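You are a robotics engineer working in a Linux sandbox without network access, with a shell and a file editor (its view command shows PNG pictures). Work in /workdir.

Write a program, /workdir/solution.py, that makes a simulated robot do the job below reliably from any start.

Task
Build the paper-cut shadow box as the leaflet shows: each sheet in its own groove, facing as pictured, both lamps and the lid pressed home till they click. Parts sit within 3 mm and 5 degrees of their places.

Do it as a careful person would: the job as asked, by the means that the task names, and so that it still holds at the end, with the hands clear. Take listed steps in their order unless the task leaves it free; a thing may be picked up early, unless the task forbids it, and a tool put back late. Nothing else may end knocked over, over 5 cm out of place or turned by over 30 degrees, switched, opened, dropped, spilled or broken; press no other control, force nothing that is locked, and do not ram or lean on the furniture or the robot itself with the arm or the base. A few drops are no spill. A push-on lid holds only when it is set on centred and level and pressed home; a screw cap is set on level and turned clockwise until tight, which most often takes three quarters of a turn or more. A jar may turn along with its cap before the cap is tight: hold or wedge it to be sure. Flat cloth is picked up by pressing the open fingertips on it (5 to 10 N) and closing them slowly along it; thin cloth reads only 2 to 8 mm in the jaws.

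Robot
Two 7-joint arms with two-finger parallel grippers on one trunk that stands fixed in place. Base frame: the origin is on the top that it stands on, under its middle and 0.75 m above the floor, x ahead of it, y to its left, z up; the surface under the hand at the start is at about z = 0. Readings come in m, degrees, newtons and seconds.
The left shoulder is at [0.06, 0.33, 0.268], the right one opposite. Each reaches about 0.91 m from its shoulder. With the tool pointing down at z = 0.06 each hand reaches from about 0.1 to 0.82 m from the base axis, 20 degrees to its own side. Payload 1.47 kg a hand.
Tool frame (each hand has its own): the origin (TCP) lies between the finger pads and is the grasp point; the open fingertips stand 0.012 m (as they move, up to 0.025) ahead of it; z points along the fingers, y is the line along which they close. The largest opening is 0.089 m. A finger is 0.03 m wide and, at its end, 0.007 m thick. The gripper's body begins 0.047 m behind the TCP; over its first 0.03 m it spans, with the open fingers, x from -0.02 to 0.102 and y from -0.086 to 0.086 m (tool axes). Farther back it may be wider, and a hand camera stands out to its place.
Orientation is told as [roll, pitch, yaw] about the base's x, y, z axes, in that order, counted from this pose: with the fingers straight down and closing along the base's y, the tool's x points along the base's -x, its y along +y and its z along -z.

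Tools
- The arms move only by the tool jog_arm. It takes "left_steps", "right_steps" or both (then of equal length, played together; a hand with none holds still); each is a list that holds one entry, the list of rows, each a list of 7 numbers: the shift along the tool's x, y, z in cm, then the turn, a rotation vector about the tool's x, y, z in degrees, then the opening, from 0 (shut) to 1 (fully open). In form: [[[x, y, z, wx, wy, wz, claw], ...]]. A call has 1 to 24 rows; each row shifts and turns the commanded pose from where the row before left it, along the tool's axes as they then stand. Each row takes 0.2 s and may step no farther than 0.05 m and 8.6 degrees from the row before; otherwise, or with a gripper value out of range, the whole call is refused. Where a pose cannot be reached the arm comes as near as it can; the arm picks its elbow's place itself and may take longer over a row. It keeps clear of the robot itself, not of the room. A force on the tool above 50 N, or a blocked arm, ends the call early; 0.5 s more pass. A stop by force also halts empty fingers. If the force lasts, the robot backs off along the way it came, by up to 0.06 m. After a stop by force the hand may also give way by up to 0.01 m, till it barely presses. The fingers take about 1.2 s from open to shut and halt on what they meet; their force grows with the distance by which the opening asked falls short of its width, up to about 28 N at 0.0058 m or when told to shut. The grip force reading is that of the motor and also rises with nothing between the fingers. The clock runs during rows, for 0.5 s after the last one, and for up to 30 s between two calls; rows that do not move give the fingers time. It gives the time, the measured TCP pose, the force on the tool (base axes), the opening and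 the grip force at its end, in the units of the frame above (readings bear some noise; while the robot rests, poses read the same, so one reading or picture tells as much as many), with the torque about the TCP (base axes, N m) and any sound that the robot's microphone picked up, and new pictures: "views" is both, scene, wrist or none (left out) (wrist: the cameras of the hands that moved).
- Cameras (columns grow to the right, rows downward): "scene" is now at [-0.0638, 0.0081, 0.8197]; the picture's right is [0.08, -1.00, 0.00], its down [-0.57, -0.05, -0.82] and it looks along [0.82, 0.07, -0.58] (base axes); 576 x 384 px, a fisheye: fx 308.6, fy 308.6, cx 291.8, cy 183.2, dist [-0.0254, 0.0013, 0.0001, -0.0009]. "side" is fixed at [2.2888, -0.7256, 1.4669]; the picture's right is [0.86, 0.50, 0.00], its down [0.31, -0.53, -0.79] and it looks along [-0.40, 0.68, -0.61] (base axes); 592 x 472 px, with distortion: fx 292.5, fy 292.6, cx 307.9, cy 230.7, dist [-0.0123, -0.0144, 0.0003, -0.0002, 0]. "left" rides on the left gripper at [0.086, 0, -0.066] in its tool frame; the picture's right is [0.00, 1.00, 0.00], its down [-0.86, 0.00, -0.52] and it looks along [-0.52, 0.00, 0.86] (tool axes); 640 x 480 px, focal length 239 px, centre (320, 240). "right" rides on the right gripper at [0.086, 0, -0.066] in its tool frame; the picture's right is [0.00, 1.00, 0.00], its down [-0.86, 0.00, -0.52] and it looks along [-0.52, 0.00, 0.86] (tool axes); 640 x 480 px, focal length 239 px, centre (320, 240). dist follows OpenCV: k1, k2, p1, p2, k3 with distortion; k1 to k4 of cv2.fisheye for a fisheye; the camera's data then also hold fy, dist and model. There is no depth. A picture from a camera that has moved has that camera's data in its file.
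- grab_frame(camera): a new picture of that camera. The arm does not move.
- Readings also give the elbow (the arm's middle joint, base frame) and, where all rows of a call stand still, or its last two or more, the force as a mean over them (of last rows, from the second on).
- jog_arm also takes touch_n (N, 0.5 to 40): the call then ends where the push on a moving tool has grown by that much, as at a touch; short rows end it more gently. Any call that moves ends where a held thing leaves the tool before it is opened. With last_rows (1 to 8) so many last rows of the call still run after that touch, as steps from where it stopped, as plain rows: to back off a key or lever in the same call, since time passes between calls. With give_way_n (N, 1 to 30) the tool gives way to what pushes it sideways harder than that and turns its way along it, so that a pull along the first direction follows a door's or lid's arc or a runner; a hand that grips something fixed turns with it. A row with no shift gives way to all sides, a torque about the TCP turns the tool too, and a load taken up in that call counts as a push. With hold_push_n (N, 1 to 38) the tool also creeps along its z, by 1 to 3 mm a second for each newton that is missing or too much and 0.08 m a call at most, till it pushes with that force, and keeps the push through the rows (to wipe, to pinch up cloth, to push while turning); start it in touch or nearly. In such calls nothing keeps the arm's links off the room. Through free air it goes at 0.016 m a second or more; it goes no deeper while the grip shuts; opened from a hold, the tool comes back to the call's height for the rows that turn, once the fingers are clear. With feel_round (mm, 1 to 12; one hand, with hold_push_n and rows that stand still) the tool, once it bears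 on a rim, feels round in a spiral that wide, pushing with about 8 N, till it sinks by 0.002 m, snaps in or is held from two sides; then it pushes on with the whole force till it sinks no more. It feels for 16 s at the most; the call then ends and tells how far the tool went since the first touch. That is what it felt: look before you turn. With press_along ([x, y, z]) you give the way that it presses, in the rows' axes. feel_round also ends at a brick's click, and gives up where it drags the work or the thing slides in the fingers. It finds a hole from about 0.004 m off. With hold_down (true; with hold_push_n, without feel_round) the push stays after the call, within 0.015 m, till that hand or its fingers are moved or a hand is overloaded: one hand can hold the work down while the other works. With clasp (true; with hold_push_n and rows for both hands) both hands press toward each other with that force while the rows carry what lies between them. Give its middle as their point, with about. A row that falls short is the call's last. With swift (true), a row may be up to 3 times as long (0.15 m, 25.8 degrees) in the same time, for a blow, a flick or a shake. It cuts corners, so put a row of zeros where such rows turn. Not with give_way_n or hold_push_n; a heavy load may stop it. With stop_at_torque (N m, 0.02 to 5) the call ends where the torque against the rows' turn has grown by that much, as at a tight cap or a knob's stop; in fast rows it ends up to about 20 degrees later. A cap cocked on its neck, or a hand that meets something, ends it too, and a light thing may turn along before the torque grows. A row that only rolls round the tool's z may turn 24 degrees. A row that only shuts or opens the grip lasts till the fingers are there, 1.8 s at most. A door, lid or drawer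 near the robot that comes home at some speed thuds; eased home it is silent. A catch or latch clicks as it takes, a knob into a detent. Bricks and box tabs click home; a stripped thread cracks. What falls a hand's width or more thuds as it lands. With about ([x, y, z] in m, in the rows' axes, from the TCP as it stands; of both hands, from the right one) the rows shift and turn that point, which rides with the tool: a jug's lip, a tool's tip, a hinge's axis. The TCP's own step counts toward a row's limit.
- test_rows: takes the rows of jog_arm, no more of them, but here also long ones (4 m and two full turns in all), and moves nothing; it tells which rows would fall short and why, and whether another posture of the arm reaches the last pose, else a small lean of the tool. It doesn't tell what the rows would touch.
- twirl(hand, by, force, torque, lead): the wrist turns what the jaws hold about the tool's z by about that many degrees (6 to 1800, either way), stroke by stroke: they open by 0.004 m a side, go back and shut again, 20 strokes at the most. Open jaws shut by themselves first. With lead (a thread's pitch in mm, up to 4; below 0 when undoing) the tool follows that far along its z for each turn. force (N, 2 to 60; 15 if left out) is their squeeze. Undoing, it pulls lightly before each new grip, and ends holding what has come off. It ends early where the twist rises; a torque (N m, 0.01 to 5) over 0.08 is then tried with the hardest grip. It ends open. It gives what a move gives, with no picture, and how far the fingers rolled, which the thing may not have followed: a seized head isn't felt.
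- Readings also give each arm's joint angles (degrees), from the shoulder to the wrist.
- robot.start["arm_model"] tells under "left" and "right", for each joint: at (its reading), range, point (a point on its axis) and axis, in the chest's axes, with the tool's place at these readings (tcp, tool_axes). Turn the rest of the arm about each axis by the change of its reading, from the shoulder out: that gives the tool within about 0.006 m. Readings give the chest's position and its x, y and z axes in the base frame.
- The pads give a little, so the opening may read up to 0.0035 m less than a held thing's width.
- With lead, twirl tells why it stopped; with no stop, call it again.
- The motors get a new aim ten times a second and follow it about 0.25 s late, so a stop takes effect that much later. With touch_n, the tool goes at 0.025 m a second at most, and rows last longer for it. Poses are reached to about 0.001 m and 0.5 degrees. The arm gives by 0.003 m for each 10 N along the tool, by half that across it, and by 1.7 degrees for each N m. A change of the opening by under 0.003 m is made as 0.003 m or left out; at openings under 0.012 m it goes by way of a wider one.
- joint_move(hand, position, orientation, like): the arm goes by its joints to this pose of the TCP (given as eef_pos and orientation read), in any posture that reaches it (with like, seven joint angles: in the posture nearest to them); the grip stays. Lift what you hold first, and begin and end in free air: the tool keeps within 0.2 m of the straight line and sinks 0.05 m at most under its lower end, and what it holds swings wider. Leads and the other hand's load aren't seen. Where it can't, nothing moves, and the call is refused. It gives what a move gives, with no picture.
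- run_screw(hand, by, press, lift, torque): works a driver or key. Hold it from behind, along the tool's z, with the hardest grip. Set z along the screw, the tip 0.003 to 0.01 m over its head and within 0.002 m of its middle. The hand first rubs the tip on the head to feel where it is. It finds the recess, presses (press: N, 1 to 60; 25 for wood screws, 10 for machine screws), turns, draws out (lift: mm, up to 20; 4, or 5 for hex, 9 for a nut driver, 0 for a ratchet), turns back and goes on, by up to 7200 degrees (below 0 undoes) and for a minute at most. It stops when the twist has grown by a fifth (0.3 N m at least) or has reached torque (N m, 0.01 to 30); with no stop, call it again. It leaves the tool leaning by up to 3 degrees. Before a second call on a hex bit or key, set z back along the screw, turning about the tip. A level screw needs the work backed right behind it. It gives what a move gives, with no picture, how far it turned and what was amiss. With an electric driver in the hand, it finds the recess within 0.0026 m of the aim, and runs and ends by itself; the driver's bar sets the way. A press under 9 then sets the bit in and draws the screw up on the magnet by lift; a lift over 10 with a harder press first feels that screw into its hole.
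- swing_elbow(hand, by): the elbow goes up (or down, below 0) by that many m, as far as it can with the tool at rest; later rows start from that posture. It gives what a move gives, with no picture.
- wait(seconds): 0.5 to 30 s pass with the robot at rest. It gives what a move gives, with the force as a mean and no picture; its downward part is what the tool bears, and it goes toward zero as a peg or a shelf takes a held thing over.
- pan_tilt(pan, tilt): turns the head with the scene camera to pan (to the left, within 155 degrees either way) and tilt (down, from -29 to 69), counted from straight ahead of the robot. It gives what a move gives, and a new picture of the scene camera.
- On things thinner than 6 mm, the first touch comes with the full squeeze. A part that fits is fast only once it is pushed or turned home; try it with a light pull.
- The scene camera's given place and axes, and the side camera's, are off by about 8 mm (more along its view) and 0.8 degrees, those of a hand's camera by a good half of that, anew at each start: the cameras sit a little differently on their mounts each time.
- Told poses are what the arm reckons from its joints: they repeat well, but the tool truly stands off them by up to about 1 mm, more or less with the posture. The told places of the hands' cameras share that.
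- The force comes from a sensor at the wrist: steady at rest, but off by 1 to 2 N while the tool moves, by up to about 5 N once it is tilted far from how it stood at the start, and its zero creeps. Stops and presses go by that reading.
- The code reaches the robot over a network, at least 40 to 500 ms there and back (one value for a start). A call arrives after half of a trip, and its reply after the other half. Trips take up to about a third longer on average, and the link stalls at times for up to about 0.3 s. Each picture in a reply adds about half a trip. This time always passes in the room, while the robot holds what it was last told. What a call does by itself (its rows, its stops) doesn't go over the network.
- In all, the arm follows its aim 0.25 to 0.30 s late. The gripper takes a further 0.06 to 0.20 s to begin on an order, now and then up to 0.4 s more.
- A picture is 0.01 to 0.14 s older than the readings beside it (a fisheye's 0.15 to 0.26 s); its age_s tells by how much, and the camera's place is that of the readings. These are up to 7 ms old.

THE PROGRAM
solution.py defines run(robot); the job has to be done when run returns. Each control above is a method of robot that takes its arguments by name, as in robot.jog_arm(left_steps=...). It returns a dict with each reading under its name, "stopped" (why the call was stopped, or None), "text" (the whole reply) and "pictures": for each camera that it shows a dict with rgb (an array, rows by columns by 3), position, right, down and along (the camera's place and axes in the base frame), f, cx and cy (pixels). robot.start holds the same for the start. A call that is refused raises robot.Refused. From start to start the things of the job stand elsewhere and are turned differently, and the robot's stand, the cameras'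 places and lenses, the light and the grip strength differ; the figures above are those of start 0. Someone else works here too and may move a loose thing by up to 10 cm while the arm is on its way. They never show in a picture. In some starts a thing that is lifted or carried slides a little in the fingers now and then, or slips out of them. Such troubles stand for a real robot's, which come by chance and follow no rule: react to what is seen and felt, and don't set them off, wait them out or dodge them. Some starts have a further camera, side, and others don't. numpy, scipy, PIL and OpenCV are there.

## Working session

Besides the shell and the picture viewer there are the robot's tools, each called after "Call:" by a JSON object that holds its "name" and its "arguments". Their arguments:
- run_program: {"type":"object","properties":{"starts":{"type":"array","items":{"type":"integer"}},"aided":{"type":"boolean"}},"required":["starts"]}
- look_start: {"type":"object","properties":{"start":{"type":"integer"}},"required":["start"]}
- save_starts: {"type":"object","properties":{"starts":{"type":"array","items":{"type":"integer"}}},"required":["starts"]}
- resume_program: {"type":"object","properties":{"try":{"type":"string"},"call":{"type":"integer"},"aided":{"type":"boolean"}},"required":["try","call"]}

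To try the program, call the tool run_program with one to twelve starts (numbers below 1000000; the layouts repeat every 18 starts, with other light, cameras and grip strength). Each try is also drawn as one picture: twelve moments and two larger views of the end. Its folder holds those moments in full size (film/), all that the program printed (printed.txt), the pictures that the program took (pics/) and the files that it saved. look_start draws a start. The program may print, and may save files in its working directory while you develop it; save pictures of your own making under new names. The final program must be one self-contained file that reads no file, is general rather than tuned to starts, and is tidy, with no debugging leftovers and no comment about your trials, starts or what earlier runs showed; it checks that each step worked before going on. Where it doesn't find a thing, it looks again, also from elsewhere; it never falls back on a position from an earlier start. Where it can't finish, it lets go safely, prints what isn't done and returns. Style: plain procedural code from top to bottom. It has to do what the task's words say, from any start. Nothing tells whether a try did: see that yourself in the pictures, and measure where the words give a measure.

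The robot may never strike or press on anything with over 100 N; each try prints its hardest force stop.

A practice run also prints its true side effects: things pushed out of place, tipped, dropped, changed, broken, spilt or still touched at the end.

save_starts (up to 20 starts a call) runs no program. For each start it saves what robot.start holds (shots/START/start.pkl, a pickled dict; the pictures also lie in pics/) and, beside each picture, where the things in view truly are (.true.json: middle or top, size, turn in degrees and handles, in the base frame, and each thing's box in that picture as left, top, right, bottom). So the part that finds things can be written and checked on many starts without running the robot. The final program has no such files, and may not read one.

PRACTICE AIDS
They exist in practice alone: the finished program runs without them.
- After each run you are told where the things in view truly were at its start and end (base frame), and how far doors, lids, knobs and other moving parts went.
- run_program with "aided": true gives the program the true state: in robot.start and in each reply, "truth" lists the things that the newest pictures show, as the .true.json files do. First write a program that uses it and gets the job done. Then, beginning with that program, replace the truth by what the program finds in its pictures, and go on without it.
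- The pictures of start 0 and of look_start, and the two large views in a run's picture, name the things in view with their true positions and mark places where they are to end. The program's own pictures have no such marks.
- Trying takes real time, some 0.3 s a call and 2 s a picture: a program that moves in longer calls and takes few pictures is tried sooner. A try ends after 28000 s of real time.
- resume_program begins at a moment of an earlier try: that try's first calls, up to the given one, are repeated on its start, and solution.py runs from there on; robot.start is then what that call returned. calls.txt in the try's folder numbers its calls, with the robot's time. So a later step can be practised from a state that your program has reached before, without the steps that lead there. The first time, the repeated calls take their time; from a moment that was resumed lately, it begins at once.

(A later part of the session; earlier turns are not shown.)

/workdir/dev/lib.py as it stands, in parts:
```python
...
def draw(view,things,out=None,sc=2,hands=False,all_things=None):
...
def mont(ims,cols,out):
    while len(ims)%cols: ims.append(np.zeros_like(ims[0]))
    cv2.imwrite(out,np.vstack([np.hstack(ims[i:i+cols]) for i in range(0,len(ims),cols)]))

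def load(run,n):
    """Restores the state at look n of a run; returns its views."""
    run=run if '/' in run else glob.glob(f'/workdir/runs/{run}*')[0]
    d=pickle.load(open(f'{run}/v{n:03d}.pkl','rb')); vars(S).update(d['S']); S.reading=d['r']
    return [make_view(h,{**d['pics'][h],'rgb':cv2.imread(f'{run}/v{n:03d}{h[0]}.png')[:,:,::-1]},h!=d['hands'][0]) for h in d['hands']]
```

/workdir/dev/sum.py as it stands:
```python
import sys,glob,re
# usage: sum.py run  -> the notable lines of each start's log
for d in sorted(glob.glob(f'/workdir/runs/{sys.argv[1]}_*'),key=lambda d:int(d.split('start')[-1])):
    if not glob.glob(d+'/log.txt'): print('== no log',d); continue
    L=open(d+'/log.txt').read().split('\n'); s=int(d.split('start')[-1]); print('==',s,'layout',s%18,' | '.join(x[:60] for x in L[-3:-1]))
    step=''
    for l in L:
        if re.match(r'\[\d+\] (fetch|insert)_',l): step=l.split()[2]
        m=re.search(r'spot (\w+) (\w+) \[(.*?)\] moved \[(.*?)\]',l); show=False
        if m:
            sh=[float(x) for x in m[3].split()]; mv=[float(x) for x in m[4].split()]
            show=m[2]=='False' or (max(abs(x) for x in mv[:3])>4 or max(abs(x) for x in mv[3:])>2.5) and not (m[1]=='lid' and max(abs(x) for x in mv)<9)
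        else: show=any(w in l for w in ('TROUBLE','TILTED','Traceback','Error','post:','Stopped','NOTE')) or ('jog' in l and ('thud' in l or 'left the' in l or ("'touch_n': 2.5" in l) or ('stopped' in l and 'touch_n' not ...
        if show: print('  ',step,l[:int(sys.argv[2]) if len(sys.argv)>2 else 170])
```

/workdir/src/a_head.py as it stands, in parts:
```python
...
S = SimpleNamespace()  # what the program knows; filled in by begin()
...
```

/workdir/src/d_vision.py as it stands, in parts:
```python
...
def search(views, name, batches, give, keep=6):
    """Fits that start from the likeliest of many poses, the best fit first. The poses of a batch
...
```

Call:
{"name": "run_program", "arguments": {"starts": [0,1,3,7,11,14,15,16], "aided": true}}

```text
start 0: the program ran to its end; ended at 526 s after 290 calls; force stops 0; side effects: none; picture: runs/032_start0/film.png
truly, at the start (base frame, m): grooved frame middle [0.61, 0.051, 0.074], turned 93.0 degrees; gold-edged pane middle [0.659, -0.187, 0.067], turned 93.0 degrees; black fir cutout middle [0.569, -0.192, 0.067], turned 93.0 degrees; blue boat cutout middle [0.749, -0.182, 0.067], turned 93.0 degrees; green hill cutout middle [0.524, -0.195, 0.067], turned 93.0 degrees; purple mountain cutout middle [0.704, -0.184, 0.067], turned 93.0 degrees; orange sunset cutout middle [0.614, -0.19, 0.067], turned 93.0 degrees; white diffuser middle [0.479, -0.197, 0.067], turned 93.0 degrees; battery lamp middle [0.479, 0.233, 0.061], turned 93.0 degrees; battery lamp middle [0.474, 0.323, 0.061], turned 93.0 degrees; oak lid middle [0.614, 0.305, 0.031], turned 162.0 degrees; leaflet middle [0.288, 0.101, 0.133], turned 97.0 degrees
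truly, at the end (base frame, m): grooved frame middle [0.61, 0.05, 0.074], turned 93.0 degrees; gold-edged pane middle [0.667, 0.052, 0.079], turned 93.0 degrees; black fir cutout middle [0.655, 0.052, 0.079], turned 93.0 degrees; blue boat cutout middle [0.642, 0.052, 0.079], turned 93.0 degrees; green hill cutout middle [0.629, 0.051, 0.079], turned 93.0 degrees; purple mountain cutout middle [0.616, 0.05, 0.079], turned 93.0 degrees; orange sunset cutout middle [0.603, 0.05, 0.079], turned 93.0 degrees; white diffuser middle [0.59, 0.048, 0.079], turned 93.0 degrees; battery lamp middle [0.568, 0.012, 0.073], turned 93.0 degrees; battery lamp middle [0.564, 0.084, 0.073], turned 93.0 degrees; oak lid middle [0.609, 0.051, 0.148], turned 93.0 degrees; leaflet middle [0.288, 0.101, 0.133], turned 97.0 degrees; tied bouquet middle [0.137, -0.622, 0.221], turned 90.0 degrees
The shadow box is built.

start 1: the program ran to its end; ended at 855 s after 422 calls; force stops 0; side effects: none; picture: runs/032_start1/film.png
truly, at the start (base frame, m): grooved frame middle [0.51, 0.051, 0.074], turned 93.0 degrees; gold-edged pane middle [0.559, -0.187, 0.067], turned 93.0 degrees; black fir cutout middle [0.469, -0.192, 0.067], turned 93.0 degrees; blue boat cutout middle [0.649, -0.182, 0.067], turned 93.0 degrees; green hill cutout middle [0.424, -0.195, 0.067], turned 93.0 degrees; purple mountain cutout middle [0.604, -0.184, 0.067], turned 93.0 degrees; orange sunset cutout middle [0.514, -0.19, 0.067], turned 93.0 degrees; white diffuser middle [0.379, -0.197, 0.067], turned 93.0 degrees; battery lamp middle [0.379, 0.233, 0.061], turned 93.0 degrees; battery lamp middle [0.374, 0.323, 0.061], turned 93.0 degrees; oak lid middle [0.555, 0.278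, 0.031], turned -90.0 degrees; leaflet middle [0.187, 0.016, 0.133], turned 94.0 degrees; shadow box board middle [0.5, 0.05, 0.021], turned 93.0 degrees
truly, at the end (base frame, m): grooved frame middle [0.51, 0.05, 0.074], turned 93.0 degrees; gold-edged pane middle [0.568, 0.055, 0.079], turned 93.0 degrees; black fir cutout middle [0.555, 0.054, 0.079], turned 93.0 degrees; blue boat cutout middle [0.542, 0.053, 0.079], turned 93.0 degrees; green hill cutout middle [0.529, 0.052, 0.079], turned 94.0 degrees; purple mountain cutout middle [0.516, 0.05, 0.079], turned 93.0 degrees; orange sunset cutout middle [0.504, 0.049, 0.079], turned 93.0 degrees; white diffuser middle [0.491, 0.05, 0.079], turned 93.0 degrees; battery lamp middle [0.468, 0.012, 0.073], turned 93.0 degrees; battery lamp middle [0.464, 0.084, 0.073], turned 93.0 degrees; oak lid middle [0.502, 0.182, 0.095], turned -87.0 degrees
Not done: lid

start 3: the program ran to its end; ended at 627 s after 333 calls; force stops 0; side effects: none; picture: runs/032_start3/film.png
truly, at the start (base frame, m): grooved frame middle [0.56, 0.051, 0.074], turned 93.0 degrees; gold-edged pane middle [0.609, -0.187, 0.067], turned 93.0 degrees; black fir cutout middle [0.519, -0.192, 0.067], turned 93.0 degrees; blue boat cutout middle [0.699, -0.182, 0.067], turned 93.0 degrees; green hill cutout middle [0.474, -0.195, 0.067], turned 93.0 degrees; purple mountain cutout middle [0.654, -0.184, 0.067], turned 93.0 degrees; orange sunset cutout middle [0.564, -0.19, 0.067], turned 93.0 degrees; white diffuser middle [0.429, -0.197, 0.067], turned 93.0 degrees; battery lamp middle [0.429, 0.233, 0.061], turned 93.0 degrees; battery lamp middle [0.424, 0.323, 0.061], turned 93.0 degrees; oak lid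 middle [0.596, 0.288, 0.031], turned 93.0 degrees; tied bouquet middle [0.087, -0.622, 0.221], turned 90.0 degrees; glass jar middle [0.103, -0.615, 0.079], turned 90.0 degrees; leaflet middle [0.208, -0.023, 0.133], turned 102.0 degrees; shadow box board middle [0.55, 0.05, 0.021], turned 93.0 degrees; red t-shirt middle [0.581, -0.719, 0.032], its own corners (two of the hem, then the upper outer ends) [[0.66, -0.71, 0.001], [0.589, -0.722, 0.001], [0.526, -0.623, 0.001], [0.64, -0.792, 0.001]], the middle of its top edge [0.496, -0.701, 0.005], 20% lying open
truly, at the end (base frame, m): grooved frame middle [0.561, 0.051, 0.074], turned 93.0 degrees; gold-edged pane middle [0.619, 0.053, 0.079], turned 93.0 degrees; black fir cutout middle [0.606, 0.054, 0.079], turned 93.0 degrees; blue boat cutout middle [0.593, 0.052, 0.079], turned 93.0 degrees; green hill cutout middle [0.579, 0.051, 0.079], turned 93.0 degrees; purple mountain cutout middle [0.567, 0.051, 0.079], turned 93.0 degrees; orange sunset cutout middle [0.554, 0.05, 0.079], turned 93.0 degrees; white diffuser middle [0.541, 0.049, 0.079], turned 93.0 degrees; oak lid middle [0.56, 0.051, 0.148], turned 93.0 degrees
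The shadow box is built.

start 7: the program ran to its end; ended at 581 s after 324 calls; force stops 0; side effects: none; picture: runs/032_start7/film.png
truly, at the start (base frame, m): grooved frame middle [0.61, -0.049, 0.074], turned 93.0 degrees; gold-edged pane middle [0.659, -0.287, 0.067], turned 93.0 degrees; black fir cutout middle [0.569, -0.292, 0.067], turned 93.0 degrees; blue boat cutout middle [0.749, -0.282, 0.067], turned 93.0 degrees; green hill cutout middle [0.524, -0.295, 0.067], turned 93.0 degrees; purple mountain cutout middle [0.704, -0.284, 0.067], turned 93.0 degrees; orange sunset cutout middle [0.614, -0.289, 0.067], turned 93.0 degrees; white diffuser middle [0.479, -0.297, 0.067], turned 93.0 degrees; battery lamp middle [0.479, 0.134, 0.061], turned 93.0 degrees; battery lamp middle [0.474, 0.223, 0.061], turned 93.0 degrees; oak lid middle [0.623, 0.168, 0.031], turned -6.0 degrees; tied bouquet middle [0.137, -0.722, 0.221], turned 90.0 degrees; glass jar middle [0.153, -0.715, 0.079], turned 90.0 degrees; leaflet middle [0.279, -0.051, 0.133], turned 94.0 degrees
truly, at the end (base frame, m): grooved frame middle [0.611, -0.05, 0.074], turned 93.0 degrees; gold-edged pane middle [0.668, -0.047, 0.079], turned 93.0 degrees; black fir cutout middle [0.656, -0.047, 0.079], turned 93.0 degrees; blue boat cutout middle [0.643, -0.048, 0.079], turned 93.0 degrees; green hill cutout middle [0.629, -0.048, 0.079], turned 93.0 degrees; purple mountain cutout middle [0.617, -0.049, 0.079], turned 93.0 degrees; orange sunset cutout middle [0.604, -0.05, 0.079], turned 93.0 degrees; white diffuser middle [0.591, -0.05, 0.079], turned 93.0 degrees; battery lamp middle [0.565, -0.016, 0.073], turned 93.0 degrees; oak lid middle [0.611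, -0.049, 0.148], turned -87.0 degrees; leaflet middle [0.279, -0.051, 0.133], turned 94.0 degrees
The shadow box is built.

start 11: the program ran to its end; ended at 945 s after 433 calls; force stops 0; side effects: none; picture: runs/032_start11/film.png
truly, at the start (base frame, m): grooved frame middle [0.56, -0.049, 0.074], turned 93.0 degrees; gold-edged pane middle [0.609, -0.287, 0.067], turned 93.0 degrees; black fir cutout middle [0.519, -0.292, 0.067], turned 93.0 degrees; blue boat cutout middle [0.699, -0.282, 0.067], turned 93.0 degrees; green hill cutout middle [0.474, -0.295, 0.067], turned 93.0 degrees; purple mountain cutout middle [0.654, -0.284, 0.067], turned 93.0 degrees; orange sunset cutout middle [0.564, -0.289, 0.067], turned 93.0 degrees; white diffuser middle [0.429, -0.297, 0.067], turned 93.0 degrees; battery lamp middle [0.429, 0.134, 0.061], turned 93.0 degrees; battery lamp middle [0.424, 0.223, 0.061], turned 93.0 degrees; oak lid middle [0.648, 0.222, 0.031], turned -76.0 degrees; leaflet middle [0.211, 0.021, 0.133], turned 98.0 degrees; shadow box board middle [0.55, -0.05, 0.021], turned 93.0 degrees
truly, at the end (base frame, m): grooved frame middle [0.56, -0.049, 0.074], turned 93.0 degrees; gold-edged pane middle [0.618, -0.045, 0.079], turned 93.0 degrees; black fir cutout middle [0.605, -0.046, 0.079], turned 93.0 degrees; blue boat cutout middle [0.593, -0.047, 0.079], turned 93.0 degrees; green hill cutout middle [0.58, -0.047, 0.079], turned 93.0 degrees; purple mountain cutout middle [0.567, -0.049, 0.079], turned 93.0 degrees; orange sunset cutout middle [0.554, -0.05, 0.079], turned 93.0 degrees; white diffuser middle [0.541, -0.05, 0.079], turned 93.0 degrees; battery lamp middle [0.519, -0.088, 0.073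], turned 93.0 degrees; oak lid middle [0.595, 0.073, 0.1], turned -92.0 degrees; shadow box board middle [0.55, -0.05, 0.021], turned 93.0 degrees
Not done: lid

start 14: the program ran to its end; ended at 931 s after 446 calls; force stops 0; side effects: none; picture: runs/032_start14/film.png
truly, at the start (base frame, m): grooved frame middle [0.51, -0.049, 0.074], turned 93.0 degrees; gold-edged pane middle [0.559, -0.287, 0.067], turned 93.0 degrees; black fir cutout middle [0.469, -0.292, 0.067], turned 93.0 degrees; blue boat cutout middle [0.649, -0.282, 0.067], turned 93.0 degrees; green hill cutout middle [0.424, -0.295, 0.067], turned 93.0 degrees; purple mountain cutout middle [0.604, -0.284, 0.067], turned 93.0 degrees; orange sunset cutout middle [0.514, -0.29, 0.067], turned 93.0 degrees; white diffuser middle [0.379, -0.297, 0.067], turned 93.0 degrees; battery lamp middle [0.379, 0.133, 0.061], turned 93.0 degrees; battery lamp middle [0.374, 0.223, 0.061], turned 93.0 degrees; oak lid middle [0.579, 0.191, 0.031], turned -47.0 degrees; leaflet middle [0.186, 0.041, 0.133], turned 97.0 degrees; shadow box board middle [0.5, -0.05, 0.021], turned 93.0 degrees
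truly, at the end (base frame, m): grooved frame middle [0.51, -0.049, 0.074], turned 93.0 degrees; gold-edged pane middle [0.568, -0.046, 0.079], turned 93.0 degrees; black fir cutout middle [0.555, -0.046, 0.079], turned 94.0 degrees; blue boat cutout middle [0.542, -0.047, 0.079], turned 94.0 degrees; green hill cutout middle [0.53, -0.048, 0.079], turned 93.0 degrees; purple mountain cutout middle [0.516, -0.048, 0.079], turned 93.0 degrees; orange sunset cutout middle [0.503, -0.05, 0.079], turned 93.0 degrees; white diffuser middle [0.49, -0.05, 0.079], turned 93.0 degrees; battery lamp middle [0.468, -0.088, 0.073], turned 94.0 degrees; battery lamp middle [0.464, -0.016, 0.073], turned 93.0 degrees; oak lid middle [0.51, 0.108, 0.089], turned -93.0 degrees; shadow box board middle [0.5, -0.05, 0.021], turned 93.0 degrees
Not done: lid

start 15: the program ran to its end; ended at 1003 s after 422 calls; force stops 0; side effects: none; picture: runs/032_start15/film.png
truly, at the start (base frame, m): grooved frame middle [0.51, 0.001, 0.074], turned 93.0 degrees; gold-edged pane middle [0.559, -0.237, 0.067], turned 93.0 degrees; black fir cutout middle [0.469, -0.242, 0.067], turned 93.0 degrees; blue boat cutout middle [0.649, -0.232, 0.067], turned 93.0 degrees; green hill cutout middle [0.424, -0.245, 0.067], turned 93.0 degrees; purple mountain cutout middle [0.604, -0.234, 0.067], turned 93.0 degrees; orange sunset cutout middle [0.514, -0.239, 0.067], turned 93.0 degrees; white diffuser middle [0.379, -0.247, 0.067], turned 93.0 degrees; battery lamp middle [0.379, 0.184, 0.061], turned 93.0 degrees; battery lamp middle [0.374, 0.273, 0.061], turned 93.0 degrees; oak lid middle [0.513, 0.254, 0.031], turned 103.0 degrees; leaflet middle [0.193, -0.025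, 0.133], turned 91.0 degrees; shadow box board middle [0.5, 0.0, 0.021], turned 93.0 degrees
truly, at the end (base frame, m): grooved frame middle [0.509, 0.0, 0.074], turned 94.0 degrees; gold-edged pane middle [0.566, 0.004, 0.079], turned 94.0 degrees; black fir cutout middle [0.554, 0.004, 0.079], turned 94.0 degrees; blue boat cutout middle [0.541, 0.003, 0.079], turned 94.0 degrees; green hill cutout middle [0.528, 0.002, 0.079], turned 94.0 degrees; purple mountain cutout middle [0.515, 0.0, 0.079], turned 94.0 degrees; orange sunset cutout middle [0.502, -0.001, 0.079], turned 94.0 degrees; white diffuser middle [0.489, 0.0, 0.079], turned 94.0 degrees; battery lamp middle [0.468, -0.039, 0.073], turned 94.0 degrees; battery lamp middle [0.463, 0.033, 0.073], turned 94.0 degrees; oak lid middle [0.501, 0.124, 0.098], turned 94.0 degrees
Not done: lid

start 16: the program ran to its end; ended at 222 s after 129 calls; force stops 0; side effects: none; picture: runs/032_start16/film.png
truly, at the start (base frame, m): grooved frame middle [0.61, 0.001, 0.074], turned 93.0 degrees; gold-edged pane middle [0.659, -0.237, 0.067], turned 93.0 degrees; black fir cutout middle [0.569, -0.242, 0.067], turned 93.0 degrees; blue boat cutout middle [0.749, -0.232, 0.067], turned 93.0 degrees; green hill cutout middle [0.524, -0.245, 0.067], turned 93.0 degrees; purple mountain cutout middle [0.704, -0.234, 0.067], turned 93.0 degrees; orange sunset cutout middle [0.614, -0.24, 0.067], turned 93.0 degrees; white diffuser middle [0.479, -0.247, 0.067], turned 93.0 degrees; battery lamp middle [0.479, 0.183, 0.061], turned 93.0 degrees; battery lamp middle [0.474, 0.273, 0.061], turned 93.0 degrees; oak lid middle [0.663, 0.234, 0.031], turned -132.0 degrees; tied bouquet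 middle [0.137, -0.672, 0.221], turned 90.0 degrees; leaflet middle [0.275, 0.065, 0.133], turned 93.0 degrees; glass jar middle [0.153, -0.665, 0.079], turned 90.0 degrees; shadow box board middle [0.6, 0.0, 0.021], turned 93.0 degrees
truly, at the end (base frame, m): grooved frame middle [0.611, 0.0, 0.074], turned 93.0 degrees; gold-edged pane middle [0.659, -0.237, 0.067], turned 93.0 degrees; black fir cutout middle [0.569, -0.242, 0.067], turned 93.0 degrees; blue boat cutout middle [0.749, -0.232, 0.067], turned 93.0 degrees; green hill cutout middle [0.524, -0.245, 0.067], turned 93.0 degrees; purple mountain cutout middle [0.704, -0.234, 0.067], turned 93.0 degrees; orange sunset cutout middle [0.614, -0.24, 0.067], turned 93.0 degrees; white diffuser middle [0.48, -0.3, 0.084], turned 3.0 degrees; battery lamp middle [0.57, -0.038, 0.073], turned 101.0 degrees; battery lamp middle [0.565, 0.034, 0.073], turned 93.0 degrees; oak lid middle [0.663, 0.234, 0.031], turned -132.0 degrees; leaflet middle [0.275, 0.065, 0.133], turned 93.0 degrees; tied bouquet middle [0.137, -0.672, 0.221], turned 90.0 degrees
Not done: white diffuser, orange sunset, purple mountain, green hill, blue boat, black fir, gold pane, lid
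```

```bash
cd /workdir; python dev/sum.py 032 170 | grep -v "jog . {}.*thud\|is not where it was"; tail -25 runs/032_start16/log.txt | cut -c1-300
```

```text
== 0 layout 0 The shadow box is built. | rss 322 cpu 16 el [394, 471] t 526
   purple [264]   v31 spot purple True [91. 57. 93.] moved [ 0.3 -1.5 -7.9 -0.3 -0.1 -0. ] 0.0s
   green [293] NOTE belief moved frame [-88.   3.   0.   0.   0.   3.]
   green [298]   v35 spot frame True [86. 82. 91.] moved [86.2 -6.8  1.   0.2 -0.2 -2.1] 0.5s
   lid [438] NOTE belief moved frame [54. 10.  0.  0.  0. -5.]
   lid [441] NOTE dropped lid [-59. 236. 114.   0.  -0.  75.]
   lid [471]   NOTE found lid in frame axes [-58.1 236.8   0.   -0.1  -0.   75.5] v58 None
   lid [497]   v61 spot frame True [86. 33. 89.] moved [-52.7 -13.5  -0.2   0.3  -0.1   5.3] 0.4s
== 1 layout 1 Not done: lid | rss 321 cpu 79 el [415, 439] t 855
   first [93] NOTE belief moved frame [ 29. -29.   0.   0.   0.   8.]
   first [101]   v16 spot frame True [83. 81. 85.] moved [-24.9  32.9  -0.2   0.1   0.1  -8.4] 0.5s
   white [199] NOTE belief moved frame [-36.  34.   0.   0.   0.   9.]
   white [203]   v24 spot frame True [72. 83. 67.] moved [ 29.9 -38.9   1.2   0.3   0.6  -8.7] 0.4s
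   purple [262] NOTE belief moved frame [ 26. -75.   0.   0.   0.   6.]
   purple [268]   v33 spot frame True [86. 87. 85.] moved [-18.1  77.4  -0.6   0.1  -0.   -6. ] 0.5s
   blue [329] NOTE belief moved frame [52. 11.  0.  0.  0.  1.]
   blue [333]   v40 spot frame True [91. 92. 91.] moved [-52.4 -10.4   0.3   0.    0.   -1.1] 0.6s
   black [361] NOTE belief moved frame [15. 38.  0.  0.  0.  1.]
   black [367]   v44 spot frame True [85. 81. 88.] moved [-14.3 -37.5   0.4   0.   -0.1  -0.9] 0.5s
   black [367]   v44 spot black True [66. 30. 67.] moved [ 0.3  0.7 -5.   0.5 -0.1  0. ] 0.0s
   lid [437] NOTE dropped lid [ 29. 112. 153.  -0.   0.  -2.]
   lid [518]   NOTE not found None
   lid [598]   NOTE not found None
   lid [680]   NOTE not found None
   lid [761]   NOTE not found None
   lid [843]   NOTE not found None
   lid Stopped: the lid would not go in.
== 3 layout 3 The shadow box is built. | rss 322 cpu 31 el [449, 385] t 627
   first [97] NOTE belief moved frame [-42.  11.   0.   0.   0.   7.]
   first [102]   v16 spot frame True [89. 94. 84.] moved [ 40.3 -16.5  -0.    0.1  -0.1  -7.5] 0.5s
   first [127] NOTE belief moved second lamp [-24.  79.   0.   0.   0.  10.]
   second [133]   v19 spot second False [10.] moved [ 0.  0.  0.  0. -0.  0.] 0.1s
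   second [163]   NOTE found second lamp in frame axes [-120.8  278.7    0.7   -0.6    0.3   -3.2] v23 None
   white [237]   jog r {} [ 429.3 -207.7  247. ] F [0.3, -0.3, 0.5] T [-0.02, 0.01, 0.01] op 0.0 ['stopped in row 4 (right hand): the held thing left the tool; the commanded pose 
   white [260]   NOTE found white diffuser in frame axes [-144.8 -238.9    1.2   -0.1    1.3    0.2] v31 ([0.43, -0.196, 0.067], 1, 'err', array([ 0., -0., -0.]))
   orange [311] NOTE belief moved frame [ 44. -46.   0.   0.   0.   1.]
   orange [315]   v36 spot frame True [90. 93. 87.] moved [-43.9  46.3  -0.1  -0.   -0.2  -0.7] 0.4s
   green [381] NOTE belief moved frame [-55. -25.   0.   0.   0.  12.]
   green [385]   v44 spot frame True [60. 59. 62.] moved [ 63.9  12.7  -0.1   0.2   0.4 -11.7] 0.5s
   green [388]   v45 spot frame True [90. 88. 91.] moved [-6.7 -0.3  0.5 -0.1  0.4  0.1] 0.5s
   blue [423]   v50 spot blue True [90. 73. 89.] moved [ 0.3 -1.1 -4.8 -0.3 -0.1  0. ] 0.0s
   lid [520] NOTE belief moved frame [ -8. -49.   0.   0.   0.   2.]
   lid [524] NOTE dropped lid [ 64. 282. 115.   0.  -0.  -2.]
   lid [552]   NOTE found lid in frame axes [ 65.3 282.    0.8   0.1   0.   -4.5] v66 None
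   lid [578]   v69 spot frame False [33.  0. 33.] moved [ 0.  0.  0. -0.  0.  0.] 0.5s
   lid [587]   swing left NOTE held [ 36.  26.  -4.  66.   2.  88. 119.] -> [ -1. -11.  -4. 112.  -1.  79. -95.] [-0.  0. -0.  0.  0. -0.] []
   lid [593]   NOTE found frame in frame axes [-0.  0.  0. -0.  0.  0.] v70 None
   lid [603]   swing left NOTE held [ -1. -11.  -4. 112.  -1.  79. -95.] -> [ 30.  20.  -2.  74.   1.  86. 114.] [-0. -0.  0.  0. -0. -0.] []
== 7 layout 7 The shadow box is built. | rss 322 cpu 30 el [394, 411] t 581
    [84] NOTE belief moved first lamp [84. 28.  0.  0.  0.  1.]
   first [97]   v16 spot first False [0.] moved [0. 0. 0. 0. 0. 0.] 0.1s
   first [124]   NOTE found first lamp in frame axes [-121.2  188.9    1.5    0.     0.5   -3.2] v20 None
   second [194] NOTE belief moved frame [-58.  61.   0.   0.   0.  -3.]
   second [202]   v25 spot frame True [86. 86. 85.] moved [ 61.6 -58.8  -0.3   0.    0.    2.9] 0.5s
   white [250] NOTE belief moved frame [-80.   5.   0.   0.   0.   8.]
   white [254]   v29 spot frame True [93. 92. 95.] moved [ 78.8 -15.8  -0.5  -0.   -0.2  -8. ] 0.4s
   orange [284] NOTE belief moved frame [-49.  17.   0.   0.   0.  -4.]
   orange [288]   v34 spot frame True [85. 86. 85.] moved [ 50.7 -14.1   0.4   0.   -0.1   4. ] 0.4s
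   gold [447] NOTE belief moved frame [-31. -41.   0.   0.   0.  -1.]
   gold [451]   v61 spot frame True [89. 89. 89.] moved [30.7 40.7 -0.4  0.   0.1  0.7] 0.4s
   lid [492] NOTE belief moved frame [-45.  41.   0.   0.   0.  14.]
   lid [496] NOTE dropped lid [ 85. 118. 153.   0.  -0.  52.]
   lid [527]   NOTE found lid in frame axes [ 94.3 124.6   0.6   0.2   0.1  61.7] v70 None
   lid [552]   v73 spot frame True [84. 77. 87.] moved [ 34.4 -51.9  -0.2   0.   -0.3 -14.6] 0.5s
== 11 layout 11 Not done: lid | rss 322 cpu 89 el [423, 503] t 945
    [78] NOTE belief moved first lamp [ 9. 70.  0.  0.  0. 14.]
   first [92]   v15 spot first True [93.] moved [-8.7 19.2 -0.3 -0.2  0.1 -0. ] 0.1s
   first [105]   swing left NOTE held [ 17. -19.  -1. 120.  -0.  80.  20.] -> [41. 33.  3. 55. -2. 92. 46.] [-0.  0.  0. -0.  0.  0.] []
   first [139] NOTE belief moved second lamp [-68. -52.   0.   0.   0.  -7.]
   second [145]   v19 spot second False [8.] moved [-0.  0.  0.  0.  0. -0.] 0.1s
   second [172]   NOTE found second lamp in frame axes [-120.1  189.4    1.2    0.2   -0.4   -3.3] v23 None
   white [253]   v28 spot white True [50. 40. 46.] moved [ 0.1 -0.2  4.4  0.2  0.1 -0.2] 0.0s
   blue [380] NOTE belief moved frame [70. 40.  0.  0.  0. -8.]
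   blue [385]   v46 spot frame True [87. 85. 89.] moved [-64.4 -49.4  -1.2   0.    0.5   8.1] 0.5s
   lid [490] NOTE dropped lid [ 38. 101. 156.   0.  -0.   4.]
   lid [580]   NOTE not found None
   lid [668]   NOTE not found None
   lid [754]   NOTE not found None
   lid [845]   NOTE not found None
   lid [932]   NOTE not found None
   lid Stopped: the lid would not go in.
== 14 layout 14 Not done: lid | rss 322 cpu 95 el [405, 472] t 931
    [71] NOTE belief moved first lamp [-13. -69.   0.   0.   0. -10.]
   first [85]   v15 spot first False [2.] moved [-0.  0.  0.  0. -0. -0.] 0.1s
   first [111]   NOTE found first lamp in frame axes [-119.7  189.7    1.4    0.4    0.    -3.2] v19 None
   first [136] NOTE belief moved frame [51. 19.  0.  0.  0. -8.]
   first [143]   v21 spot frame True [86. 85. 87.] moved [-47.2 -26.2   1.    0.1  -0.2   8.3] 0.6s
   first [169] NOTE belief moved second lamp [-19.  51.   0.   0.   0.  15.]
   second [181]   v24 spot second False [1.] moved [-0.  0.  0.  0.  0. -0.] 0.1s
   second [206]   NOTE found second lamp in frame axes [-121.4  278.6    0.7   -0.3    0.1   -3.1] v28 None
   orange [314] NOTE belief moved frame [-57.   0.   0.   0.   0.  15.]
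   orange [318]   v39 spot frame True [90. 86. 93.] moved [ 55.7 -14.6  -0.5   0.1  -0.2 -14.9] 0.5s
   green [374] NOTE belief moved frame [-44. -59.   0.   0.   0.  -8.]
   green [378]   v46 spot frame True [85. 82. 88.] moved [35.2 65.  -0.3  0.   0.1  8.4] 0.5s
   lid [504] NOTE dropped lid [ 30.  88. 154.   0.   0.  15.]
   lid [588]   NOTE not found None
   lid [672]   NOTE not found None
   lid [757]   NOTE not found None
   lid [839]   NOTE not found None
   lid [919]   NOTE not found None
   lid Stopped: the lid would not go in.
== 15 layout 15 Not done: lid | rss 322 cpu 79 el [404, 476] t 1002
   first [108] NOTE belief moved frame [29. 43.  0.  0.  0.  8.]
   first [116]   v16 spot frame True [84. 81. 87.] moved [-34.6 -39.    1.1   0.1  -0.   -7.8] 0.5s
   white [234] NOTE belief moved frame [ 49. -54.   0.   0.   0.   9.]
   white [240]   v25 spot frame True [92. 93. 91.] moved [-39.3  62.   -1.3   0.1  -0.1  -9.3] 0.4s
   white [248]   jog r {'touch_n': 2.5} [490.9 -10.5 251.6] F [1.0, 0.7, -1.3] T [-0.06, 0.04, 0.02] op 2.3 ['the right upper arm leant on something, up to 9 N', 'stopped in row 7
   white [248]   TROUBLE in insert_sheet : it did not enter its groove
   orange [287] NOTE belief moved frame [-39.  55.   0.   0.   0.  -0.]
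   orange [292]   v30 spot frame True [88. 85. 91.] moved [ 38.6 -54.8  -0.3  -0.1  -0.    0.2] 0.4s
   lid [515] NOTE belief moved frame [-9. 40.  0.  0.  0. -1.]
   lid [520] NOTE dropped lid [  8.  71. 154.  -0.  -0.   3.]
   lid [617]   NOTE not found None
   lid [710]   NOTE not found None
   lid [802]   NOTE not found None
   lid [894]   NOTE not found None
   lid [988]   NOTE not found None
   lid Stopped: the lid would not go in.
== 16 layout 16 Not done: white diffuser, orange sunset, purple mountain, gr | rss 322 cpu 9 el [423, 375] t 222
   white [190]   v22 spot white False [23. 30. 18.] moved [-0.  0.  0.  0. -0. -0.] 0.3s
   white [193]   v23 spot white False [22. 27. 18.] moved [ 0.  0.  0.  0. -0. -0.] 0.3s
   white [196]   v24 spot white False [21. 30. 17.] moved [ 0. -0.  0. -0. -0.  0.] 0.3s
   white [199]   v25 spot white False [22. 33. 17.] moved [ 0. -0.  0.  0. -0.  0.] 0.3s
   white [201]   v26 spot white False [23. 30. 18.] moved [ 0. -0.  0. -0. -0.  0.] 0.3s
   white [204]   v27 spot white False [19. 27. 15.] moved [ 0.  0.  0.  0. -0.  0.] 0.3s
   white Stopped: the white diffuser would not go in.
[194] insert_sheet white diffuser
[196]   v24 spot frame True [75. 90. 60.] moved [ 0.  -0.1  0.  -0.  -0.  -0.1] 0.0s
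[196]   v24 spot white False [21. 30. 17.] moved [ 0. -0.  0. -0. -0.  0.] 0.3s
[196]   TROUBLE in insert_sheet : the white diffuser is not where it was
The white diffuser: the white diffuser is not where it was.
[197] insert_sheet white diffuser
[199]   v25 spot frame True [74. 88. 61.] moved [ 0.  -0.   0.1 -0.   0.   0. ] 0.0s
[199]   v25 spot white False [22. 33. 17.] moved [ 0. -0.  0.  0. -0.  0.] 0.3s
[199]   TROUBLE in insert_sheet : the white diffuser is not where it was
The white diffuser: the white diffuser is not where it was.
[200] insert_sheet white diffuser
[201]   v26 spot frame True [74. 89. 60.] moved [-0. -0. -0. -0.  0. -0.] 0.0s
[201]   v26 spot white False [23. 30. 18.] moved [ 0. -0.  0. -0. -0.  0.] 0.3s
[201]   TROUBLE in insert_sheet : the white diffuser is not where it was
The white diffuser: the white diffuser is not where it was.
[203] insert_sheet white diffuser
[204]   v27 spot frame True [74. 89. 60.] moved [-0. -0.  0. -0.  0.  0.] 0.0s
[204]   v27 spot white False [19. 27. 15.] moved [ 0.  0.  0.  0. -0.  0.] 0.3s
[204]   TROUBLE in insert_sheet : the white diffuser is not where it was
The white diffuser: the white diffuser is not where it was.
Stopped: the white diffuser would not go in.
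[209] set_aside right
[216]   jog r {'touch_n': 3} [ 480.7 -259.4  145. ] F [-0.3, 0.1, -0.5] T [0.0, -0.01, -0.03] op 2.4 ['stopped in row 1']
Not done: white diffuser, orange sunset, purple mountain, green hill, blue boat, black fir, gold pane, lid
rss 322 cpu 9 el [423, 375] t 222
```

```bash
cd /workdir; sed -n '/fetch_sheet white/,/v22 spot white/p' runs/032_start16/log.txt | cut -c1-300; sed -n '/fetch_sheet white/,/fetch_sheet orange/p' runs/032_start15/log.txt | cut -c1-300; cd dev; python - <<'EOF'
from lib import *
for n in range(14,34):
    d=pickle.load(open(f'/workdir/runs/032_start15/v{n:03d}.pkl','rb')); print(n,d['hands'],d['r']['right_joint angles'],d['r']['right_elbow'],d['r']['right_eef_pos'])
vs=load('/workdir/runs/032_start16',21)+load('/workdir/runs/032_start16',22)
mont([draw(v,{'white diffuser':S.things['white diffuser']},sc=1) for v in vs],3,'/workdir/view/a.png')
EOF
grep -h "held thing left" ../runs/*/log.txt | cut -c1-130 | grep "jog l"
```

```text
[166] fetch_sheet white diffuser
[175]   swing left False [24. 23.  9. 70. -3. 87. 35.] -> [  35.   -4.   11.  113.  -27.   54. -118.] [-0.  0.  0.  0. -0.  0.] []
[180]   v21 spot white True [83.] moved [-0.2  0.1  0.   0.  -0.   0.1] 0.0s
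[187] insert_sheet white diffuser
[190]   v22 spot frame True [75. 88. 62.] moved [ 1.7 -2.3 -0.1 -0.  -0.1  0.1] 0.0s
[190]   v22 spot white False [23. 30. 18.] moved [-0.  0.  0.  0. -0. -0.] 0.3s
[209] fetch_sheet white diffuser
[220]   swing left False [24.  4. 12. 95. -1. 81. 40.] -> [  54.  -16.    3.  123.  -30.   60. -107.] [ 0.  0. -1. -0. -0.  0.] []
[225]   v24 spot white True [80.] moved [ 0.3  0.9  0.   0.  -0.2  0. ] 0.1s
[234] NOTE belief moved frame [ 49. -54.   0.   0.   0.   9.]
[234] insert_sheet white diffuser
[240]   v25 spot frame True [92. 93. 91.] moved [-39.3  62.   -1.3   0.1  -0.1  -9.3] 0.4s
[240]   v25 spot white True [85. 80. 84.] moved [-0.1 -1.1  1.9  0.1  0.   0.1] 0.0s
[240]   rel home [ 48.4 -58.2 121.9  -0.3   0.3   9.3] frame [511.    0.5  11.2  -0.   -0.    3.5]
[243]   jog r {} [491.8 -10.9 261.2] F [0.5, 0.2, -0.5] T [-0.03, 0.05, 0.03] op 2.3 ['the right upper arm leant on something, up to 6 N']
[244]   v26 spot frame True [88. 84. 91.] moved [-0.2  0.3  0.2  0.1  0.  -0. ] 0.0s
[244]   v26 spot white True [90. 87. 90.] moved [-0.1 -0.6  0.5  0.3 -0.   0. ] 0.0s
[244]   rel home [ -0.1   0.2 119.    0.1   0.1   0.1] frame [510.7   0.9  11.5   0.1  -0.    3.4]
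[248]   jog r {'touch_n': 2.5} [490.9 -10.5 251.6] F [1.0, 0.7, -1.3] T [-0.06, 0.04, 0.02] op 2.3 ['the right upper arm leant on something, up to 9 N', 'stopped in row 7']
[248]   TROUBLE in insert_sheet : it did not enter its groove
The white diffuser: it did not enter its groove.
[249] insert_sheet white diffuser
[251]   jog l {} [378.3  -7.7 316.1] F [-0.3, 0.0, -0.2] T [0.0, -0.03, 0.0] op 88.9 ['the right upper arm leant on something, up to 10 N']
[253]   v27 spot frame True [90. 84. 96.] moved [ 0.1 -0.2 -0.  -0.1 -0.   0.1] 0.0s
[253]   v27 spot white True [87. 80. 87.] moved [-0.1 -0.1  1.3  0.2  0.   0. ] 0.0s
[253]   rel home [ -0.3   0.4 120.9   0.3   0.2  -0.1] frame [510.9   0.7  11.4   0.1  -0.    3.5]
[262]   jog r {'touch_n': 4} [491.7  -9.8 163.5] F [-1.0, 0.3, -0.2] T [-0.04, 0.03, -0.02] op 2.3 ['the right upper arm leant on something, up to 5 N']
[266]   jog r {} [491.9  -9.9 232.4] F [0.0, 0.4, -0.4] T [-0.02, 0.0, 0.0] op 12.1 ['the right upper arm leant on something, up to 12 N']
[267]   v28 spot frame True [92. 91. 93.] moved [ 0.1 -0.3  0.1 -0.1  0.   0. ] 0.0s
[267]   v28 spot white True [95. 93. 92.] moved [ 0.   0.  -0.1 -0.1  0.   0. ] 0.0s
[267] fetch_sheet orange sunset
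14 ('left',) [11.2, -2.8, -11.1, 105.4, 9.7, 77.4, -91.9] [0.098, -0.3329, 0.5631] [0.5258, -0.2917, 0.32]
15 ('left',) [5.1, 14.4, -23.8, 119.0, 61.9, 91.0, -138.3] [0.181, -0.3401, 0.54] [0.5048, -0.2489, 0.212]
16 ('left', 'right') [7.1, 27.5, -20.4, 100.6, 64.3, 96.1, -134.8] [0.2402, -0.3259, 0.5052] [0.5648, -0.2028, 0.2117]
17 ('left', 'right') [7.1, 27.5, -20.4, 100.6, 64.3, 96.1, -134.8] [0.2402, -0.3259, 0.5052] [0.5648, -0.2029, 0.2118]
18 ('left',) [7.1, 27.5, -20.4, 100.6, 64.3, 96.1, -134.8] [0.2402, -0.3259, 0.5052] [0.5648, -0.2029, 0.2118]
19 ('left',) [3.3, 14.0, -22.0, 119.4, 61.6, 90.6, -138.3] [0.179, -0.3428, 0.541] [0.504, -0.25, 0.2126]
20 ('left', 'right') [3.3, 13.9, -21.9, 119.4, 61.6, 90.6, -138.3] [0.179, -0.3428, 0.541] [0.504, -0.2499, 0.2126]
21 ('left',) [3.3, 13.9, -21.9, 119.4, 61.6, 90.6, -138.3] [0.179, -0.3428, 0.541] [0.504, -0.2499, 0.2126]
22 ('left',) [3.3, 13.9, -21.9, 119.4, 61.6, 90.6, -138.3] [0.179, -0.3428, 0.541] [0.504, -0.2499, 0.2126]
23 ('left',) [3.3, 13.9, -21.9, 119.4, 61.6, 90.6, -138.3] [0.179, -0.3428, 0.541] [0.504, -0.2499, 0.2126]
24 ('right',) [4.6, -32.5, -7.6, 155.8, 24.0, 60.8, -107.6] [-0.0529, -0.346, 0.543] [0.3442, -0.26, 0.1853]
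25 ('right', 'left') [18.2, 12.0, 1.3, 99.6, 26.4, 67.8, -93.3] [0.166, -0.2941, 0.5439] [0.5453, -0.0647, 0.2638]
26 ('right', 'left') [-49.0, 32.4, 89.9, 112.7, -14.6, 52.9, -49.4] [0.2031, -0.4141, 0.515] [0.4915, -0.0104, 0.2613]
27 ('right', 'left') [-44.9, 60.0, 100.8, 109.7, -46.7, 66.7, -28.4] [0.273, -0.4691, 0.4232] [0.4916, -0.0103, 0.2632]
28 ('right', 'left') [-44.9, 61.2, 97.8, 112.6, -49.4, 63.2, -28.0] [0.2762, -0.4718, 0.415] [0.4921, -0.0097, 0.2323]
29 ('right',) [-3.2, -3.9, 2.2, 130.6, 29.6, 58.9, -111.0] [0.0929, -0.3298, 0.5643] [0.4795, -0.2519, 0.1857]
30 ('right', 'left') [15.4, 4.3, 20.9, 112.4, 24.7, 52.2, -70.6] [0.1229, -0.293, 0.557] [0.4617, 0.0411, 0.261]
31 ('right', 'left') [11.0, 6.3, 17.3, 108.9, 25.2, 57.1, -77.7] [0.138, -0.2989, 0.554] [0.5043, -0.0111, 0.2623]
32 ('right', 'left') [11.1, 6.0, 17.4, 109.3, 25.0, 56.5, -77.7] [0.1361, -0.2989, 0.554] [0.5042, -0.0111, 0.2622]
33 ('right', 'left') [11.0, 7.6, 17.8, 112.3, 25.8, 52.3, -79.5] [0.144, -0.297, 0.5524] [0.5044, -0.0119, 0.2322]
[452]   jog l {} [552.2 211.7 204.2] F [-0.1, -0.7, -0.9] T [0.11, 0.0, -0.03] op 0.0 ['stopped in row 5 (left hand): the held thi
```

View /workdir/view/a.png

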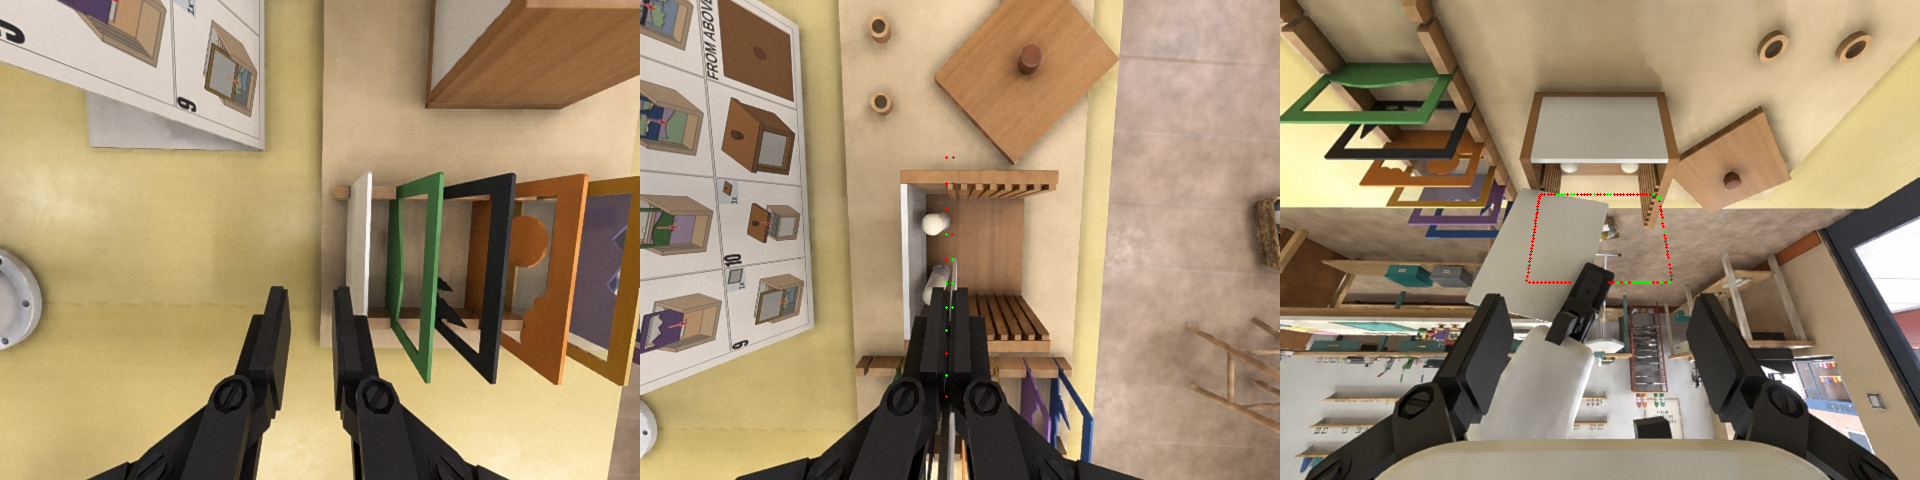

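```bash
cd /workdir; python - <<'EOF'
import glob,re,numpy as np
np.set_printoptions(precision=1,suppress=True,linewidth=200)
n=0
for f in sorted(glob.glob('runs/*/log.txt')):
    L=open(f).read().split('\n'); step=''
    for i,l in enumerate(L):
        if re.match(r'\[\d+\] (fetch|insert)_',l): step=' '.join(l.split()[1:3]); n+='insert_sheet' in l
        if 'held thing left' in l: print('OUT',f[5:-8],step,re.search(r'\[[-\d. ]+\] F',l)[0],re.search(r'row \d+',l)[0])
        m=re.search(r'spot (\w+) (\w+) \[(.*?)\] moved \[(.*?)\]',l)
        if m and step.startswith('insert') and m[1]!='frame':
            mv=np.array([float(x) for x in m[4].split()])
            if abs(mv[:3]).max()>6 or abs(mv[3:]).max()>2: print('   slide',f[5:-8],step,mv,m[3])
print(n)
EOF
```

```text
OUT 016_start3  [ 565.2 -198.   264.5] F row 5
OUT 018_start1 fetch_sheet purple [ 604.3 -195.2  249. ] F row 4
OUT 018_start12 fetch_sheet green [ 474.1 -205.2  264. ] F row 5
OUT 018_start16 fetch_sheet gold [ 659.2 -248.4  241.9] F row 4
OUT 019_start1 fetch_sheet purple [ 600.9 -195.2  264.8] F row 5
   slide 019_start1 insert_sheet purple [ 0.1 -3.1 19.7  0.3 -0.   0. ] 82. 88.
   slide 019_start12 insert_sheet black [ 0.1  0.  -9.8  0.  -0.1  0.1] 72. 92.
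OUT 019_start3 fetch_sheet blue [ 690.  -190.9  267.3] F row 5
   slide 019_start3 insert_sheet black [  0.   -0.4 -12.7  -0.9  -0.1   0. ] 93. 91.
   slide 019_start35 insert_sheet purple [ 0.2 -1.  -7.6 -0.1 -0.1  0. ] 83. 92.
OUT 019_start45 fetch_sheet orange [ 513.9 -200.3  247.7] F row 4
   slide 019_start45 insert_sheet green [  0.4  -4.8 -11.7  -2.5  -0.1   0.1] 83. 90.
   slide 019_start63 insert_sheet orange [ 0.2 -3.8 -2.4 -2.2 -0.  -0.1] 94. 89.
OUT 019_start63 fetch_sheet green [ 430.1 -204.7  265.9] F row 5
OUT 019_start63 insert_sheet gold [574.6 -59.  264.1] F row 4
   slide 024_start18 insert_sheet orange [ 0.1 -1.3 -6.7 -0.6 -0.  -0.1] 93. 85.
OUT 024_start26 fetch_sheet green [ 474.1 -255.3  249.8] F row 4
OUT 024_start28 fetch_sheet white [ 428.5 -207.8  241.1] F row 4
   slide 024_start28 insert_lid lid [-0.8  1.1 -4.   0.2 -0.2 -3.7] 77. 95.
OUT 025_start8 insert_lid lid [552.2 211.7 204.2] F row 5
   slide 028_start23 insert_lamp first [-2.1  0.3 -6.5  0.1  0.1 -0. ] 86. 85. 88.
OUT 030_start3 fetch_sheet gold [ 609.  -195.3  255.6] F row 4
OUT 031_start13 fetch_sheet white [ 478.9 -208.   240.5] F row 4
OUT 031_start8 fetch_sheet blue [ 699.  -242.7  263.7] F row 4
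OUT 031_start8 fetch_sheet gold [ 518.6 -249.9  244.6] F row 4
   slide 032_start0 insert_sheet purple [ 0.3 -1.5 -7.9 -0.3 -0.1 -0. ] 91. 57. 93.
OUT 032_start3 fetch_sheet white [ 429.3 -207.7  247. ] F row 4
397
```

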